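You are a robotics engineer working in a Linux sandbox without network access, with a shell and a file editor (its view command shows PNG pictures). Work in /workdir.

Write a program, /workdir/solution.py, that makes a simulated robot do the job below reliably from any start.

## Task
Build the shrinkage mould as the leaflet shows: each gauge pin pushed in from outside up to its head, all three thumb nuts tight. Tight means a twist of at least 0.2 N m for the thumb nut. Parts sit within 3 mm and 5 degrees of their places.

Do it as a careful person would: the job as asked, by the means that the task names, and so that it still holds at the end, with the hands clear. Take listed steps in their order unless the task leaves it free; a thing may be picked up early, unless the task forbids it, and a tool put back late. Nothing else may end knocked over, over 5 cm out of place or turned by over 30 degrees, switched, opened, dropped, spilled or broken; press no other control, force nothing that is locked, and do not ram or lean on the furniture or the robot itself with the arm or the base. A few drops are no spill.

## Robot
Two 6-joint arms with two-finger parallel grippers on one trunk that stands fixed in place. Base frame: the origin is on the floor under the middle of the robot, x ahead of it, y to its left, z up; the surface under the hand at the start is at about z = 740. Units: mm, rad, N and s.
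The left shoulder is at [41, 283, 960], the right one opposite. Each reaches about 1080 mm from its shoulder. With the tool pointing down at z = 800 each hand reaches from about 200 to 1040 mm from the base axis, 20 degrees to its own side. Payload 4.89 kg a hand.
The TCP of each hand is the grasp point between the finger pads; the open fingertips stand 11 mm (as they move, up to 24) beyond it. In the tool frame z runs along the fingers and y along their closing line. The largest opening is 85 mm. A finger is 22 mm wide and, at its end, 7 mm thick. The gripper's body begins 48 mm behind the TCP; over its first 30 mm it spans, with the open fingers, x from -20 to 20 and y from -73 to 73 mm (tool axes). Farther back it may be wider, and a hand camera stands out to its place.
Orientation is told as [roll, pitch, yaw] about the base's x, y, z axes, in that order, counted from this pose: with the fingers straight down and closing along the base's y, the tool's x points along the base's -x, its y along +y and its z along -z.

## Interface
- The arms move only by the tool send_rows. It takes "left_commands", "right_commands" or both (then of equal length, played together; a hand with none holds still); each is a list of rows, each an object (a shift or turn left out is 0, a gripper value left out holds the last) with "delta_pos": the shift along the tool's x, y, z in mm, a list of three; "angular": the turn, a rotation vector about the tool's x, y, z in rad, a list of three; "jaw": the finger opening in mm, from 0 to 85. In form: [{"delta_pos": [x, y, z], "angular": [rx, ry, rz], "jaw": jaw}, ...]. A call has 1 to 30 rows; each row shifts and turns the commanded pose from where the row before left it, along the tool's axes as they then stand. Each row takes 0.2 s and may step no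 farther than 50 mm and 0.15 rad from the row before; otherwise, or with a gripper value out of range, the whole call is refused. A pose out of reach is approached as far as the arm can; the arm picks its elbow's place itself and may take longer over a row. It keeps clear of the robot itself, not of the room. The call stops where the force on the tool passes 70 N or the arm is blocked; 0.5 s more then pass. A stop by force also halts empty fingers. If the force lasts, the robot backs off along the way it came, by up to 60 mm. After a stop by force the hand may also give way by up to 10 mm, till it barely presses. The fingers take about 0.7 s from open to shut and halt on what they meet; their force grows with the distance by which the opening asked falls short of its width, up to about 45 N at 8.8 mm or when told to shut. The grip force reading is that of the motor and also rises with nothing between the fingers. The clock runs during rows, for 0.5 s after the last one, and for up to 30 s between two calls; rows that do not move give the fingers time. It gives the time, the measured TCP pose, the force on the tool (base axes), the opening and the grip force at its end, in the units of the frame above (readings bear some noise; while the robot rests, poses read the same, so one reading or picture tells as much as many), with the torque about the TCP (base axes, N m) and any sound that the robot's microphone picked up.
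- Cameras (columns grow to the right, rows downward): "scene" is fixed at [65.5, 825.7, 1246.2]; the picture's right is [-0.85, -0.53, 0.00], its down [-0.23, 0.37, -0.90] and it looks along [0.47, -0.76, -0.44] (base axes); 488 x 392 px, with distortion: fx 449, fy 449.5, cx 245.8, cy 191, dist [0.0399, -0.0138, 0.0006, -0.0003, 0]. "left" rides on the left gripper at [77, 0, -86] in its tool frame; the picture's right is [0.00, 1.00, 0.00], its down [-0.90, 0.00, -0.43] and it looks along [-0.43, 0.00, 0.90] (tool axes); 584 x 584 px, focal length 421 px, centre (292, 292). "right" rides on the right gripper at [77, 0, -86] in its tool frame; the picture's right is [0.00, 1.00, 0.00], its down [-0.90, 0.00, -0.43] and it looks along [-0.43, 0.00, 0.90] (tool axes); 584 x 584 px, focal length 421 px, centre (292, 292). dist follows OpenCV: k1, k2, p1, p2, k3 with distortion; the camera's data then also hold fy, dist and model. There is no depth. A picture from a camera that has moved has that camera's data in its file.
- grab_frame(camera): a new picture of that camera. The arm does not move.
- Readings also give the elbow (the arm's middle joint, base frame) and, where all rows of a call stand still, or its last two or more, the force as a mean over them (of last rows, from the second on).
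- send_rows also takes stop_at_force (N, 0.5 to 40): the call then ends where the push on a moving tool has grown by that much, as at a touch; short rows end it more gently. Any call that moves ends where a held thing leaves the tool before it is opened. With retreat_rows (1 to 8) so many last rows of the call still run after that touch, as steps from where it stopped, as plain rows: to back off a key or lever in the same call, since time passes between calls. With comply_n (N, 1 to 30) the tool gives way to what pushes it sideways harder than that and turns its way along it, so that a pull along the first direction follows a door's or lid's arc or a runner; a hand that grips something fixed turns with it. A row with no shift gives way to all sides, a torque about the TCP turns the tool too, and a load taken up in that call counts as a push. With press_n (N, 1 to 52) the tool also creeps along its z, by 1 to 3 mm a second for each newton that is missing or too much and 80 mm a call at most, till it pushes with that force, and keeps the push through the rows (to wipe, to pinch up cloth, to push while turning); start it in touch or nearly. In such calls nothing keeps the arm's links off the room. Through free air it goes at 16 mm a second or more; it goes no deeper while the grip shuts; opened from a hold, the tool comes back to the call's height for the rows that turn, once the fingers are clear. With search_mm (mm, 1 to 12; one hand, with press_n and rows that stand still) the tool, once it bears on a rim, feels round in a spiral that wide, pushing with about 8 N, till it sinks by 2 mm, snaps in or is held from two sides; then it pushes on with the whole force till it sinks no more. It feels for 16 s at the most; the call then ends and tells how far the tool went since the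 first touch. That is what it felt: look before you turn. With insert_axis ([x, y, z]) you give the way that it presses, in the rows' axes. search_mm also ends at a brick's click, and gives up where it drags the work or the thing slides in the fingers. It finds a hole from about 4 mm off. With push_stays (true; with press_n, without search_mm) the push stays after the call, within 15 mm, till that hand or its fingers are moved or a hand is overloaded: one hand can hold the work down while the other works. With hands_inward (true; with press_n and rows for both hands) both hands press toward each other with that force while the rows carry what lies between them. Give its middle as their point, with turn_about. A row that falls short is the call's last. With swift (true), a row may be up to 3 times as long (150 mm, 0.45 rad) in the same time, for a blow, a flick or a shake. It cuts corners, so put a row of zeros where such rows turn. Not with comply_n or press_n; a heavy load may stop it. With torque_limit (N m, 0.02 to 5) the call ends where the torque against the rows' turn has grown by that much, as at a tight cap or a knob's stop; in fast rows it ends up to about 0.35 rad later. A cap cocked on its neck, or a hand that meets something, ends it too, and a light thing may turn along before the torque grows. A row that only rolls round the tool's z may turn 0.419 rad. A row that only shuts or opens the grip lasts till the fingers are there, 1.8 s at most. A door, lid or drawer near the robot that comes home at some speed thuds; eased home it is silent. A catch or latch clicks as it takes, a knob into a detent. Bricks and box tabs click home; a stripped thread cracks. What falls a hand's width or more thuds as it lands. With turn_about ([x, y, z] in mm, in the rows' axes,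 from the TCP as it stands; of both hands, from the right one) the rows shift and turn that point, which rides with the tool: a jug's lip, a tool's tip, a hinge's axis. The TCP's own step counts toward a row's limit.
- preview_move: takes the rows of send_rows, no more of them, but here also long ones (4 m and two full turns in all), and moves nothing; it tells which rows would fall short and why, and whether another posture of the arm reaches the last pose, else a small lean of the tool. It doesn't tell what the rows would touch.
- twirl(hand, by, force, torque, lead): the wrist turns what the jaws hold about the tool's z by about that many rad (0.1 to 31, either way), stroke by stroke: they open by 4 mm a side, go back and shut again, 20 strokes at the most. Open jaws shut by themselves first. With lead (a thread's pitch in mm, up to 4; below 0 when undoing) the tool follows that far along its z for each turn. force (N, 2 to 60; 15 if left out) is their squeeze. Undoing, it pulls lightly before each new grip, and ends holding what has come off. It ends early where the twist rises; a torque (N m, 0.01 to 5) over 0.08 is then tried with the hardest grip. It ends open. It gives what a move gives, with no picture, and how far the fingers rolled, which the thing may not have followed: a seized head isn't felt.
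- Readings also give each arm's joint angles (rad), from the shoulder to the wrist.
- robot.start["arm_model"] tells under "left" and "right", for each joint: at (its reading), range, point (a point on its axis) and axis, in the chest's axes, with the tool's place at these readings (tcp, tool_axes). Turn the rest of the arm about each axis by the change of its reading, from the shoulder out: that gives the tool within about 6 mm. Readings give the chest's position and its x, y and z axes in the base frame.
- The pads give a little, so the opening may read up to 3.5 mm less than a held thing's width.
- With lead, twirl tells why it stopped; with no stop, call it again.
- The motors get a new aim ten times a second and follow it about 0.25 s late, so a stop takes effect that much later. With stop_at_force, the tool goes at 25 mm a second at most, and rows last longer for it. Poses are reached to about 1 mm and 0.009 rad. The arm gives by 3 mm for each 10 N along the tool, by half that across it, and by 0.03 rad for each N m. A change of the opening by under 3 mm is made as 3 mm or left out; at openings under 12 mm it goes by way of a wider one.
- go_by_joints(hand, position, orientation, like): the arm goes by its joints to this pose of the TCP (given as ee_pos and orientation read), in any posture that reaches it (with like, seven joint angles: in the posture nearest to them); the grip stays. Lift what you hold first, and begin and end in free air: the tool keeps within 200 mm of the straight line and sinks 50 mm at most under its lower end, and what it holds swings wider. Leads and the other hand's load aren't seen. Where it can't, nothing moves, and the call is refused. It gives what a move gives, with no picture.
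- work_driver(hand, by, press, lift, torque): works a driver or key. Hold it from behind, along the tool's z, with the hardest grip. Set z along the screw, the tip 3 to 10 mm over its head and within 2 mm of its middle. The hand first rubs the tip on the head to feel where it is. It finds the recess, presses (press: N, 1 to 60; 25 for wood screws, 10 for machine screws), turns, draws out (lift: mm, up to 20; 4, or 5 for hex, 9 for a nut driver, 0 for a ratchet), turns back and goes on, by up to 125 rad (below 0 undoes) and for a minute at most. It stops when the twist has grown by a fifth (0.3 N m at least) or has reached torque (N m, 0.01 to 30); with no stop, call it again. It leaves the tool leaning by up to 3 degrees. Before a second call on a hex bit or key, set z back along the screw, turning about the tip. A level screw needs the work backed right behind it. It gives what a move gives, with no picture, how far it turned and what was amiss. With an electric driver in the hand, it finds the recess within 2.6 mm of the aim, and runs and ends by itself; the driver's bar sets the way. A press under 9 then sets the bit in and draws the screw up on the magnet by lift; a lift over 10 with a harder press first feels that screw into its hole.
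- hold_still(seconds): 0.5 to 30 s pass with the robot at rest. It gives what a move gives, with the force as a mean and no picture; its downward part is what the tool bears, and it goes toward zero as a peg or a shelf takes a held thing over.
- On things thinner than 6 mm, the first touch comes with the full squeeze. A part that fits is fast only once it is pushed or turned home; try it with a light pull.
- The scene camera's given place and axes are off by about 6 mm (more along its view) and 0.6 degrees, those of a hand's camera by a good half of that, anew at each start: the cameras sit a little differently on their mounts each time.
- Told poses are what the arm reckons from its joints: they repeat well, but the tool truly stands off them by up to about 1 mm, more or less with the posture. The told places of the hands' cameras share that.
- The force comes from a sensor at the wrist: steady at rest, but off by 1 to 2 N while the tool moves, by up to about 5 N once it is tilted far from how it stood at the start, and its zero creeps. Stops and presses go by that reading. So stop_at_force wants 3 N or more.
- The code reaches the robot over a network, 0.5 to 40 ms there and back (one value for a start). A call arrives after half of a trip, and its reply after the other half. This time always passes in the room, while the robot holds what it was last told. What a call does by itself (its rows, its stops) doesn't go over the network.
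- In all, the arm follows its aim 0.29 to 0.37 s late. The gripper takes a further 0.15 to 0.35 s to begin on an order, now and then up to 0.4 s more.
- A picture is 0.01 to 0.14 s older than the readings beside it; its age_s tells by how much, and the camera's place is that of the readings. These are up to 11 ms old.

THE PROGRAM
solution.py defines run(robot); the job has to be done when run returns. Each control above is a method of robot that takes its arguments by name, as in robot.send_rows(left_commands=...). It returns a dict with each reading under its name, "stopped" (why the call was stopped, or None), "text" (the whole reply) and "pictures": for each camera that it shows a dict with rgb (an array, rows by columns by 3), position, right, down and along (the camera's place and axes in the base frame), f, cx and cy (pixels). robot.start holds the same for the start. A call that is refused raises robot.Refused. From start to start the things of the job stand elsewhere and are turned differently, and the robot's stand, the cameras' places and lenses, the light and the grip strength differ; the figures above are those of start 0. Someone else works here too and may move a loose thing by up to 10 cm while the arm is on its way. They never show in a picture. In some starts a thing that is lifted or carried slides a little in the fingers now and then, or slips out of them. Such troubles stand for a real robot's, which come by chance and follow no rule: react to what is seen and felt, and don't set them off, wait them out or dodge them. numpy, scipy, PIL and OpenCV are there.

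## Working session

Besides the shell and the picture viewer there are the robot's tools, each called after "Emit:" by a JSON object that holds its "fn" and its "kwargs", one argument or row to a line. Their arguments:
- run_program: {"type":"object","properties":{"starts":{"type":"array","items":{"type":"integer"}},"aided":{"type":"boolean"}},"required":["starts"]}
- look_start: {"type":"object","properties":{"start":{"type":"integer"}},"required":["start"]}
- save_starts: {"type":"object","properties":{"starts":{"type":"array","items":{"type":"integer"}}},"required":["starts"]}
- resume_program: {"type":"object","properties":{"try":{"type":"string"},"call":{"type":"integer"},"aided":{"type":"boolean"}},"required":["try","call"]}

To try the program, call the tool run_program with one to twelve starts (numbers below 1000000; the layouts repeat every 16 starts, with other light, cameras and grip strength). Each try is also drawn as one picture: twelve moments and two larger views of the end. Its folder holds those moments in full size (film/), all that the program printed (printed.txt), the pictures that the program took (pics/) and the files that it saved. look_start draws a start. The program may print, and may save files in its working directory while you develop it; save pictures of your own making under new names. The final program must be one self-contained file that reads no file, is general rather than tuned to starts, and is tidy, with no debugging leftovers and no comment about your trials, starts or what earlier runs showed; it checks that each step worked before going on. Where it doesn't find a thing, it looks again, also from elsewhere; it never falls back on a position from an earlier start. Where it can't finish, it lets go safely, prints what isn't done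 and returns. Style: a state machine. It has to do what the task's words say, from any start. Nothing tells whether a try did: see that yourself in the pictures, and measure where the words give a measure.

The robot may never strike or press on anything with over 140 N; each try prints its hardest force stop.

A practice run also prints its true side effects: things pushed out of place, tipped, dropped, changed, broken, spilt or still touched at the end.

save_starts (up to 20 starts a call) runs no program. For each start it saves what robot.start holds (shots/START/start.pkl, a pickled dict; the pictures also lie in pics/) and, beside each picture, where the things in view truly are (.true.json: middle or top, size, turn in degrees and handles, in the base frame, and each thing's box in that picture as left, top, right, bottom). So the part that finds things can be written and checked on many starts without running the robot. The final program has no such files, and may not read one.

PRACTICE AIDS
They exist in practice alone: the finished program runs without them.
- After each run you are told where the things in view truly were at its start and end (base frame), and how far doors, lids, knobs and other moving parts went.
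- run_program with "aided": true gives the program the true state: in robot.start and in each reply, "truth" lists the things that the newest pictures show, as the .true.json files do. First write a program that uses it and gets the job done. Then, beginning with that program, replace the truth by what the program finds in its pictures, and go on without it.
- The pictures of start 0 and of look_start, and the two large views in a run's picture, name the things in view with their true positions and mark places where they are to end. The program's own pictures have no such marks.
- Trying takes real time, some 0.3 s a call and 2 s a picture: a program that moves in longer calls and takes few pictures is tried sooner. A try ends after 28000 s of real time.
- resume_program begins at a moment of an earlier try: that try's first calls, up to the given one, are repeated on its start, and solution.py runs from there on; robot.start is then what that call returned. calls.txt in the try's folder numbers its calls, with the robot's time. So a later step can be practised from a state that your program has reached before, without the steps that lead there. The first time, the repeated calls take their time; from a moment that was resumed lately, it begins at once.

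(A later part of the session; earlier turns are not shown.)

```bash
cd /workdir && cat src/60_arms.py src/55_bench.py
```

```text
# --------------------------------------------------------------------------- the arms

UPPER_ARM, FOREARM, WRIST_ASIDE, WRIST_AHEAD, WRIST_TO_TCP, LINK_RADIUS = 425.0, 392.0, 134.0, 100.0, 242.0, 58.0
ROW_SHIFT, CARRYING_SHIFT, ROW_TURN, MOST_ROWS = 48.0, 20.0, 0.14, 30
OPEN, SHUT, RELEASE_SLACK = 85, 1.2, 8.0
READINGS = ("ee_pos", "orientation", "ft_force", "moment", "width")

# Styles of grip: good enough to fit a part, good enough to move it, a grab that may turn it, and a mere push.
SOUND, FAIR, ROUGH, PUSH = "sound", "fair", "rough", "push"


class Trouble(Exception):
    """A step did not work."""


def cross(a, b):
    return np.array([a[1] * b[2] - a[2] * b[1], a[2] * b[0] - a[0] * b[2], a[0] * b[1] - a[1] * b[0]])


class Arm:
    """An arm's postures, with the elbow up. The right arm is worked out as the left one's mirror image."""

    def __init__(self, side, start):
        model = start["arm_model"][side]
        self.flip = np.array([1.0, 1.0 if side == "left" else -1.0, 1.0])
        self.root = np.array(start["chest position"]) + model["point"][0]
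        self.low, self.high = (np.array(model["range"])[[0, 1, 3, 4, 5, 6]] + (0.12, -0.12)).T
        self.low[2], self.low[4], self.high[4] = 0.28, 0.4, np.pi - 0.4

    def wrist(self, place, along):
        """The first joint's angle, the wrist's middle, and the axes of the last joint but two and but one."""
        middle = (place - WRIST_TO_TCP * along - self.root) * self.flip
        reach = max(math.hypot(middle[0], middle[1]), WRIST_ASIDE + 1)
        angle = -math.atan2(middle[1], middle[0]) - math.asin(WRIST_ASIDE / reach)
        out = np.array([math.sin(angle), math.cos(angle), 0])
        return angle, middle, out, unit(cross(along * self.flip, out))

    def posture(self, T):
        """The joint angles for a pose of the tool, and points along the links."""
        x, z = T[:3, 0] * self.flip, T[:3, 2] * self.flip
        first, middle, out, axis = self.wrist(T[:3, 3], T[:3, 2])
        ahead = cross(out, UP)
        knuckle = middle - WRIST_AHEAD * axis + WRIST_ASIDE * out
        a, h = knuckle @ ahead, knuckle[2]
        bend = math.acos(np.clip((a * a + h * h - UPPER_ARM ** 2 - FOREARM ** 2) / (2 * UPPER_ARM * FOREARM), -1, 1))
        lift = math.atan2(a, h) - math.atan2(FOREARM * math.sin(bend), UPPER_ARM + FOREARM * math.cos(bend))
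        joints = np.array([first, lift, bend, lift + bend - math.atan2(-axis[2], axis @ ahead),
                           math.acos(np.clip(-z @ out, -1, 1)), math.atan2(x @ cross(z, axis), -x @ axis)])
        elbow = UPPER_ARM * (math.sin(lift) * ahead + math.cos(lift) * UP)
        links = [middle, middle - WRIST_AHEAD * axis, knuckle - 60 * out, *np.linspace(knuckle, elbow, 5)]
        return joints, np.array(links) * self.flip + self.root

    def reaches(self, T):
        joints = self.posture(T)[0]
        return bool((joints > self.low).all() and (joints < self.high).all()) and joints[2] < 2.55

    def spun(self, place, along, spin):
        """The tool's pose at this place and direction, with the last joint at this angle."""
        axis = self.wrist(place, along)[3]
        x = (cross(along * self.flip, axis) * math.sin(spin) - axis * math.cos(spin)) * self.flip
        return pose(place, np.column_stack([x, cross(along, x), along]))

    def way(self, A, B, step):
        """Poses along the straight way from A to B, easing in and out, with the last joint kept in its range."""
        spins = [self.posture(T)[0][5] for T in (A, B)]
        lean = turn_of(swing(A[:3, 2], B[:3, 2]))
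        turning = np.linalg.norm(lean) + abs(spins[1] - spins[0]) + apart(A, B) / 900
        count = int(math.ceil(1.5 * max(apart(A, B) / step, turning / ROW_TURN))) + 1
        shares = [t - 0.08 * math.sin(2 * np.pi * t) for t in np.arange(1, count) / count]
        return [self.spun(A[:3, 3] + s * (B - A)[:3, 3], turn(lean * s) @ A[:3, 2], np.interp(s, (0, 1), spins))
                for s in shares] + [B]


class Hand:
    """One hand: its readings, its camera, what it holds, and the calls that move it."""

    def __init__(self, robot, side):
        self.robot, self.side = robot, side
        self.arm, self.camera = Arm(side, robot.start), Camera()
        self.load, self.gripping, self.bias = None, False, np.zeros(3)
        self.note(robot.start)
        self.aim = self.pose

    @property
    def pace(self):
        return CARRYING_SHIFT if self.load else ROW_SHIFT

    def note(self, reply):
        place, angles, force, moment, self.width = (reply[f"{self.side}_{name}"] for name in READINGS)
        self.pose = pose(place + self.bias, Rotation.from_euler("xyz", angles).as_matrix() @ TOOL_DOWN)
        self.force, self.moment, self.clock = np.array(force), np.array(moment), reply["clock"]
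        self.grasp = reply[f"{self.side}_grasp_force"]  #DBG

    def allow_for(self, offset):
        """From now on, corrects this arm's told places by an offset."""
        self.camera.offset, self.bias = self.camera.offset + offset, self.bias + offset
        self.aim = shifted(self.aim, offset)

    def send(self, rows, **options):
        """Sends rows, and takes the hand's aim from the readings. Gives why it stopped, if it did."""
        rows = dbg_rows(self, rows, options)  #DBG
        reply = self.robot.send_rows(**{f"{self.side}_commands": rows}, **options)
        self.note(reply)
        self.aim = self.pose
        if reply["stopped"] or "press_n" in options: dbg('   call', options, reply["stopped"], self.force, self.width)  #DBG
        if self.load and ("left the tool" in (reply["stopped"] or "") or self.width < SHUT):
            raise Trouble(f"the {self.load.kind} slipped out of the fingers")
        return reply["stopped"]

    def rows(self, poses, step):
        """Rows that lead through the poses, each with the pose that it ends at."""
        rows, A = [], self.aim
        for B in poses:
            spin = turn_of(A[:3, :3].T @ B[:3, :3])
            count = max(1, int(math.ceil(max(apart(A, B) / step, np.linalg.norm(spin) / ROW_TURN) - 1e-6)))
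            shift = (B - A)[:3, 3] / count
            for _ in range(count):
                row = {"delta_pos": (shift @ A[:3, :3]).tolist(), "angular": (spin / count).tolist()}
                A = pose(A[:3, 3] + shift, A[:3, :3] @ turn(spin / count))
                rows.append((row, A))
        return rows

    def follow(self, poses, step=ROW_SHIFT, jaw=None, **options):
        """Moves through the poses. Gives why it stopped early, if it did."""
        rows = self.rows(poses, step)
        if jaw is not None:
            rows[0][0]["jaw"] = float(jaw)
        while rows:
            batch, rows = rows[:MOST_ROWS], rows[MOST_ROWS:]
            stopped = self.send([row for row, _ in batch], **options)
            if stopped:
                return stopped
            self.keep_aim(batch[-1][1])
            if apart(self.pose, batch[-1][1]) > 12:
                return "the arm fell short"
        return None

    def keep_aim(self, aim):
        """Goes on from the pose that was asked for, if the readings differ from it by no more than their noise."""
        if apart(aim, self.pose) < 1.2 and turned(aim, self.pose) < 0.5:
            self.aim = aim

    def move(self, poses, step=ROW_SHIFT, jaw=None):
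        stopped = self.follow(poses, step, jaw)
        if stopped:
            raise Trouble(f"the {self.side} hand was stopped: {stopped}")

    def feel(self, T, force, step):
        """Moves straight toward a pose until the tool meets something. Tells whether it did."""
        return bool(self.follow([T], step, stop_at_force=force))

    def press(self, force, **options):
        self.send([{}] * 6, press_n=force, **options)

    def set_jaw(self, opening):
        aim = self.aim
        if not self.send([{"jaw": float(opening)}, {}]):
            self.aim = aim

    def take(self, thing, grip):
        """Shuts the fingers on a thing, and checks that they stand as wide as it is."""
        tool = self.aim
        self.set_jaw(0)
        dbg('   width', self.width, self.force, self.pose[:3, 3] - tool[:3, 3])  #DBG
        least, most = (0, grip.opening) if grip.style == ROUGH else (grip.width - 4, grip.width + 2.5)
        if not max(least, SHUT) < self.width < most:
            self.set_jaw(grip.opening)
            raise Trouble(f"the fingers did not shut on the {thing.kind}")
        self.load, self.gripping = Thing(thing.kind, inverse(tool) @ thing.T), True

    def release(self, slack):
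        """Opens the fingers a little, if they are shut on anything."""
        self.load = None
        if self.gripping:
            self.gripping = False
            self.set_jaw(min(self.width + slack, OPEN))

    def confirm_load(self):
        """Forgets the held part if the fingers have shut on nothing."""
        load, self.load = self.load, None
        if load:
            self.set_jaw(0)
            self.load = load if self.width > SHUT else None

    def set_down_here(self):
        """Lowers the held part until it touches something, and lets it go."""
        lowest = carry(self.aim, self.outline())[:, 2].min()
        self.feel(shifted(self.aim, UP * (BENCH - 3 - lowest)), 4, 5)
        self.release(8)

    def turn_nut(self, poses, opening, twist):
        """One stroke through the poses, which ends open. Tells whether the nut stood up to this twist, in N m."""
        free = self.moment[2]
        self.set_jaw(opening)
        self.gripping = True
        if abs(self.width - NUT_WIDTH) > 3:
            raise Trouble("the fingers did not shut on the nut's head")
        f0, m0 = self.force, self.moment[2]  #DBG
        stopped = self.follow(poses[1:], torque_limit=twist + float(np.clip(free - self.moment[2], 0, 0.15)))
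        if not stopped:
            self.aim = poses[-1]
        dbg('   stroke %d %.2f' % (len(poses), twist), bool(stopped), f0, self.force, '%.2f %.2f %.2f' % (free, m0, self.moment[2]), self.grasp)  #DBG
        self.release(RELEASE_SLACK)
        return "torque" in (stopped or "")

    def picture(self):
        return self.robot.grab_frame(camera=self.side)["pictures"][self.side]

    def look(self):
        """A new view. Its camera's place tells the tool's pose more finely than the readings do."""
        view = View(self.picture(), self.camera, self.width)
        self.bias += 0.4 * (view.tool - self.pose)[:3, 3]
        self.aim = self.pose = view.tool
        return view

    def outline(self, jaw=None):
        """Points on the hand and on what it holds, in the tool's frame."""
        points = gripper_skin(round(max(self.width, jaw or 0)))
        return points if self.load is None else np.vstack([points, carry(self.load.T, self.load.shape.skin)])


# --------------------------------------------------------------------------- what is on the bench

BENCH_SOLID = box((100, 1400), (-1000, 1000), (BENCH - 60, BENCH))
LEAST_SCORE = {"wall": 0.48, "block": 0.48, "pin": 0.35, "nut": 0.42, "frame": 0.35}
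PLAY = {"wall": 2.5, "block": 2.5, "pin": 2.3, "nut": 3.2, "frame": 2.5}


def dip_of(thing):
    """How far a thing would reach down into the bench."""
    return BENCH - carry(thing.T, thing.shape.skin)[:, 2].min()


def top_of(thing):
    return carry(thing.T, thing.shape.skin)[:, 2].max()


def seen_again(thing, views, blockers, reaches=(5, 3, 2, 2)):
    """The thing as these views show it, or None if it isn't about where it was."""
    seen = with_holes_placed(refit(thing, views, blockers, reaches), views)
    if seen.kind == "pin" and 0.1 < seen.score < 0.62:
        old = seen  #DBG
        axes = np.vstack([directions(heading(seen.T) + np.arange(0, 360, 15), (-18, 0)), UP])
        fits = [refit(Thing("pin", axis_pose(thing.place, axis)), views, blockers, reaches) for axis in axes]
        seen = max([seen] + fits, key=lambda fit: fit.score + 0.04 * (fit is seen) - 0.02 * dip_of(fit).clip(0))
        if seen is not old: dbg('   afresh %.2f %.2f' % (old.score, seen.score), (seen.T - old.T)[:3, 3], angle_between(old.T[:3, 0], seen.T[:3, 0]))  #DBG
    holeless = seen.kind in BOXES and abs(seen.T[2, 2]) > 0.9 and holes_show(views, seen, unseen=1.0) < 0.08
    if seen.score < LEAST_SCORE[seen.kind] or holeless: dbg('   not seen again', seen.kind, seen.place, '%.2f' % seen.score, holeless)  #DBG
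    return None if seen.score < LEAST_SCORE[seen.kind] or holeless else seen


def seen_in_hand(load, view, blockers):
    """A held wall, block or frame as a view shows it, told in the tool's frame. It may have slid or turned."""
    def fit(x, z, pitch):
        start = view.tool @ nudged(load.T, np.array([x, 0, z, 0, pitch, 0]), np.eye(3))
        freedom = (1, 0.3, 1, 0.3, 1.5, 0.3)
        T, score = fit_edges([view], load.shape, start, freedom, (4, 3, 2, 2), view.tool[:3, :3], blockers)
        return Thing(load.kind, inverse(view.tool) @ T, score)

    def merit(seen):
        return seen.score - 0.004 * (apart(seen.T, load.T) + turned(seen.T, load.T) / 2)

    down = -view.tool[2, [0, 2]]
    best = max((fit(*(slide * down), 0) for slide in (0, 2, 4, 6.5, 9, 12)), key=merit)
    if best.score < 0.5:
        starts = itertools.product(range(-9, 10, 3), range(-3, 13, 3), (-16, -8, 0, 8, 16))
        best = max([best] + [fit(*start) for start in starts], key=merit)
    dbg('   in hand %.2f' % best.score, (best.T - load.T)[:3, 3], np.degrees(turn_of(best.T[:3, :3] @ load.T[:3, :3].T)))  #DBG
    moved = apart(best.T, load.T) > 1.2 or turned(best.T, load.T) > 2.5
    return best if moved else Thing(load.kind, load.T, best.score)


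def brass_offset(load, view):
    """How far along the tool's x a held round part's brass shows from where it is thought to be, and how plainly."""
    T, way = view.tool @ load.T, view.tool[:3, 0]
    p, t, inner, look = load.shape.outline(carry(inverse(T), view.eye))
    p, t, inner = carry(T, p), t @ T[:3, :3].T, carry(T, inner)
    out = across(view, p, t)
    out *= np.sign((out * (p - inner)).sum(1, keepdims=True))
    shown = (look == LOOKS.index("brass")) & ~view.fingers.hide(view.eye, p, 0.3, 0.995)
    weights = shown[:, None] * np.maximum((out @ way)[:, None] * (1, -1), 0) ** 2
    shifts = np.arange(-9, 9.01, 0.1)
    within, without = (sample(view.brass, view.project(p + shifts[:, None, None] * way + e * out)) for e in (-0.6, 0.6))
    at_both_ends = np.clip(within - without, -0.4, 0.4) @ weights / (weights.sum(0) + 1e-9)
    best = at_both_ends.sum(1).argmax()
    return shifts[best], at_both_ends[best].min()


def levelled(T):
    """The pose, turned by the least that makes its most upright axis quite upright."""
    index = np.abs(T[2, :3]).argmax()
    return pose(T[:3, 3], swing(T[:3, index], UP * np.sign(T[2, index])) @ T[:3, :3])


def settled(thing, under):
    """The thing, made level where it surely is so, and lifted where it dips into the bench."""
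    T = thing.T
    if thing.kind == "pin" and abs(T[2, 0]) < 0.16:
        for level in BENCH + np.array([7.5, 15.5, PLATE + 7.5]):
            flat = level_pose(*thing.place[:2], level, heading(T))
            if abs(level - thing.place[2]) < 2.5 and -0.9 < under.clearance(carry(flat, thing.shape.skin), 2) < 1:
                return Thing("pin", flat, thing.score)
    if is_upright_round(thing) and tilt_of(T) < 9 or thing.kind == "block" and tilt_of(T) < 2.5:
        T = levelled(T)
    dip = dip_of(Thing(thing.kind, T))
    rise = dip if T is not thing.T and dip > -2.5 else max(dip - 0.5, 0)
    return Thing(thing.kind, shifted(T, rise * UP), thing.score)


class Bench:
    """The base with the parts fitted to it, the loose parts, and the things that only stand in the way."""

    def __init__(self):
        self.base, self.fitted, self.loose, self.fixtures = None, {}, [], []
        self.rim, self.spots = None, None  # the outline round all things as they first lay, and places inside it
        self.failed = []  # poses of the tool that did not work

    def mould(self):
        return [Thing("base", self.base)] + [Thing(kind, self.base @ T) for (kind, _), T in self.fitted.items()]

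    def things(self, without=None):
        mould = self.mould() if self.base is not None else []
        return mould + [thing for thing in self.loose if thing is not without] + self.fixtures

    def bodies(self, without=None):
        return Bodies([BENCH_SOLID] + [s for thing in self.things(without) for s in thing.solids()])

    def ceiling(self):
        """The level above which only the leaflet is in the way."""
        return max([top_of(t) for t in self.things() if t.kind != "leaflet"] + [BENCH + STUD_TOP]) + 14

    def inside_rim(self, places):
        """How far these places at least are from the bench's edge."""
        return -(places[..., :2] @ self.rim[:, :2].T + self.rim[:, 2]).max(-1)

    def risk_of_fall(self, places):
        """How bad it is if a small part falls here, from where it may leave the bench or get into a narrow cell."""
        risk = 1 + 10 * np.exp(-np.maximum(self.inside_rim(places), -20) / 45)
        for T, weight in [(self.base, 7)] + [(frame.T, 3) for frame in self.loose_of("frame")]:
            risk += weight * (np.abs((places - T[:3, 3]) @ T[:3, :2]) < 100).all(-1)
        return risk

    def mould_shape(self):
        solids, holes = list(SHAPES["base"].solids), []
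        for (kind, _), T in self.fitted.items():
            solids += [s.placed(T) for s in SHAPES[kind].solids]
            holes += [(carry(T, middle), T[:3, :3] @ normal, radius) for middle, normal, radius in SHAPES[kind].holes]
        return Shape(solids, holes, 5.0)

    def free_slots(self, kind):
        return [(kind, index) for index in range(len(SLOTS[kind])) if (kind, index) not in self.fitted]

    def next_kind(self):
        return next((kind for kind in SLOTS if self.free_slots(kind)), None)

    def slot_pose(self, slot):
        return self.base @ SLOTS[slot[0]][slot[1]]

    def fit(self, slot):
        self.fitted[slot] = SLOTS[slot[0]][slot[1]]

    def unfit(self, slot, T):
        """Counts a fitted part as loose again, in this pose."""
        del self.fitted[slot]
        part = Thing(slot[0], T)
        part.T = self.likeliest_pose(part)
        self.loose.append(part)
        return part

    def forget(self, thing):
        """Takes a loose part off the list. Gives the place where it was."""
        self.loose.remove(thing)
        return thing.place

    def loose_of(self, kind):
        return [thing for thing in self.loose if thing.kind == kind]

    def missing_kinds(self):
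        return [kind for kind in SLOTS if len(self.loose_of(kind)) < len(self.free_slots(kind))]

    def lies_on_base(self, thing):
        return bool((np.abs(carry(inverse(self.base) @ thing.T, thing.shape.skin)[:, :2]) < (125, 130)).all(1).any())

    def started_slot(self, thing):
        """The slot that a pin already sticks in, or that a nut already sits on. Nothing else could hold it there."""
        for slot in self.free_slots(thing.kind) if thing.kind in ROUND else ():
            x, y, z = carry(inverse(self.slot_pose(slot)), thing.place)
            if -ENTRY[thing.kind] < x < 6 and math.hypot(y, z) < 6:
                return slot
        return None

    def likeliest_pose(self, thing, without=None):
        """A thing's pose, set right by what it sticks in or lies on."""
        slot = self.started_slot(thing)
        if slot is None:
            return settled(thing, self.bodies(without)).T
        T = self.slot_pose(slot)
        return T @ pose((min(carry(inverse(T), thing.place)[0], 0), 0, 0))

    def seen_at_slot(self, slot, views):
        """The part that the views show in a slot, or nearly in. None if they show none."""
        kind, T = slot[0], self.slot_pose(slot)
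        blockers = bodies_of([thing for thing in self.things() if thing.kind != kind or apart(thing.T, T) > 1])
        freedom = {"nut": (3, 0.7, 0.7, 0, 0, 0), "pin": (2, 0.5, 0.2, 0, 0, 0)}.get(kind, (0.3, 0.3, 0.05, 0, 0, 0.1))
        shape, way = (HEADS[kind], -T[:3, 0]) if kind in ROUND else (SHAPES[kind], UP)
        fits = [fit_edges(views, shape, shifted(T, out * way), freedom, (3, 2, 2), T[:3, :3], blockers)
                for out in (0, 3.5, 7, 10, 14)]
        seen, score = max(fits, key=lambda fit: fit[1] - 0.005 * apart(fit[0], T))
        dbg('   filled?', slot, '%.2f' % score, (inverse(T) @ seen)[:3, 3], np.array([f[1] for f in fits]))  #DBG
        return Thing(kind, seen, score) if score > 0.48 else None

    def is_right_in(self, seen, slot):
        return seen is not None and apart(seen.T, self.slot_pose(slot)) < PLAY[seen.kind]

    def find_fixtures(self, views):
        """Finds the rack and the trays, and notes spots that surely are on the bench as they lie between things."""
        for kind in ("rack", "tray"):
            self.fixtures += find_plates(kind, views, [t for t in self.things() if t.kind in ("base", "frame", "rack")])
        self.loose = [settled(part, self.bodies(part)) for part in self.loose]
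        self.rim = ConvexHull(np.vstack([carry(t.T, t.shape.skin[::5])[:, :2] for t in self.things()])).equations
        grid = np.array(list(itertools.product(range(*BENCH_AREA[:2], 25), range(*BENCH_AREA[2:], 25), [BENCH])))
        self.spots = grid[self.inside_rim(grid) > 30]

    def is_phantom(self, part, views):
        """Whether a newly found part would fill the room of a known thing, or is only known brass seen amiss."""
        points = carry(part.T, part.shape.skin)
        if self.bodies().clearance((points.mean(0) if part.kind == "frame" else part.place)[None], 9) < 2:
            return True
        if self.loose and bodies_of(self.loose).clearance(points, 9) < -3.5:
            return True
        brass = bodies_of([thing for thing in self.things() if thing.kind in ROUND and part.kind in ROUND])
        hidden = [brass.hide(view.eye, part.place[None], until=9.0)[0] for view in views if brass]
        return sum(hidden) >= 0.5 * len(views)

    def admit(self, parts, views, area):
        """Takes in newly found parts. One that is right in a slot counts as fitted, but for a nut: it may be slack."""
        for part in sorted(parts, key=lambda thing: -thing.score):
            near = facing(views, part.T)
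            if inside(area, part.place) and not self.is_phantom(part, near):
                slots = [slot for slot in self.free_slots(part.kind) if apart(self.slot_pose(slot), part.T) < 7]
                dbg('   found', part.kind, '%.2f' % part.score, part.place, part.T[2, :3], 'yaw %.0f' % heading(part.T), slots)  #DBG
                if slots and part.kind != "nut" and self.is_right_in(self.seen_at_slot(slots[0], near), slots[0]):
                    self.fit(slots[0])
                else:
                    self.loose.append(Thing(part.kind, self.likeliest_pose(part), part.score))

    def find_upright_parts(self, views, area):
        """Looks for the parts that are missing or next in turn, as they commonly stand or lie."""
        kinds, blockers = self.missing_kinds() + [self.next_kind()], bodies_of(self.things())
        if "frame" in self.missing_kinds():
            self.admit(find_frame(views, area), views, area)
        if set(ROUND) & set(kinds):
            self.admit([part for part in find_brass(views, area, blockers) if part.kind in kinds], views, area)
        for kind in BOXES:
            if kind in kinds:
                self.admit(find_standing(kind, views, area, blockers), views, area)

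    def find_parts_in_slots(self, views, area):
        kind = self.next_kind()
        for slot in self.free_slots(kind) if kind else ():
            seen = kind in self.missing_kinds() and self.seen_at_slot(slot, facing(views, self.slot_pose(slot)))
            self.admit([seen] if seen else [], views, area)

    def find_fallen_parts(self, views, area):
        for kind in BOXES:
            if kind in self.missing_kinds():
                self.admit(find_fallen(kind, views, area, self.things()), views, area)

    def place_base(self, views, others=(), freedom=(1, 1, 0.1, 0, 0, 0.3)):
        """Corrects the base's pose by these views. Tells whether they bear it out."""
        blockers = bodies_of(self.loose + list(others))
        base, score = fit_edges(views, self.mould_shape(), self.base, freedom, (4, 3, 2), blockers=blockers)
        dbg('   mould %.2f' % score, base[:3, 3] - self.base[:3, 3], '%.2f' % (heading(base) - heading(self.base)))  #DBG
        if score > 0.35:
            self.base = base
        return score > 0.35

    def take_stock(self, views, area):
        """Brings what is known of an area up to date with these views of it."""
        for thing in [t for t in self.loose if inside(area, t.place)]:
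            near = facing(views, thing.T)
            if len(near) > 1:
                seen = seen_again(thing, near, bodies_of(self.things(thing)))
                if seen is None or apart(seen.T, thing.T) > 2 or turned(seen.T, thing.T) > 5:
                    self.loose.remove(thing)
                    self.admit([seen] if seen else [], views, area)
        self.find_upright_parts(views, area)
        self.find_parts_in_slots(views, area)
        self.find_fallen_parts(views, area)
```

```bash
cd /workdir && grep -h "in hand" runs/01[0-5]_*/printed.txt | awk '{print $3}' | sort -n | awk '{a[NR]=$1} END {print NR; for(p=0;p<=20;p++) printf "%s ", a[int(p*(NR-1)/20)+1]; print ""}'; grep -H "in hand" runs/01[0-5]_*/printed.txt | awk '$4<0.58' | sed 's/runs\///; s/\/printed.txt//' | head -60
```

```text
0
                     
```

```bash
cd /workdir && ls runs | tail -12; ls runs/$(ls runs | tail -1) | head -20; cat dev/log.sh
```

```text
014_start56
014_start57
014_start58
014_start59
015_start60
015_start61
015_start62
015_start63
015_start64
015_start65
015_start66
015_start67
calls.txt
d001_inspect.jpg
d001_inspect.pkl
d002_carry.jpg
d002_carry.pkl
d003_check.jpg
d003_check.pkl
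d004_inspect.jpg
d004_inspect.pkl
d005_search.jpg
d005_search.pkl
d006_inspect.jpg
d006_inspect.pkl
d007_carry.jpg
d007_carry.pkl
d008_carry.jpg
d008_carry.pkl
d009_search.jpg
d009_search.pkl
d010_inspect.jpg
#!/bin/bash
# log.sh RUNDIR [from-pattern] [width]: condensed log
grep -v "call {'stop_at.*changed by as much\|^\[\(choose\|inspect\|pick\|carry\|seat\|check\|start_pin\|push_home\)\|state at clock\|^   \(wall\|block\|base\|nut\|tray\|rack\|leaflet\|frame\|pin\) " $1/log.txt | awk -v p="${2:-MOVE}" '$0~p{f=1} f' | uniq | cut -c1-${3:-210} | sed 's/^   -> \(d[0-9]*\)_.*/@\1/' | awk '/^@/{t=$0;next} {print (t?t:"") $0; t=""}'
```

```bash
cd /workdir && grep -h "in hand" runs/01[0-5]_*/log.txt | awk '{print $3}' | sort -n | awk '{a[NR]=$1} END {print NR; for(p=0;p<=20;p++) printf "%s ", a[int(p*(NR-1)/20)+1]; print ""}'; grep -H "in hand" runs/01[0-5]_*/log.txt | awk '$4<0.56' | sed 's/runs\///; s/\/log.txt//' | head -70
```

```text
420
0.43 0.65 0.68 0.69 0.70 0.71 0.72 0.72 0.73 0.74 0.75 0.76 0.77 0.78 0.79 0.80 0.81 0.83 0.86 0.87 0.97 
011_start27:   in hand 0.49 [ 2.8  -0.23 -2.87] [-0.04  0.65 -0.07]
011_start27:   in hand 0.50 [-0.14  0.1   0.04] [0.02 0.65 0.02]
011_start28:   in hand 0.43 [ 5.29  0.28 -4.14] [ 0.06 -1.45  0.01]
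011_start28:   in hand 0.49 [ 3.02 -0.27 -3.01] [-0.01  6.53 -0.06]
011_start32:   in hand 0.45 [-3.15 -0.08  4.36] [ 0.   -3.64  0.02]
015_start67:   in hand 0.49 [-3.12  0.13  2.9 ] [  0.03 -15.55   0.09]
```

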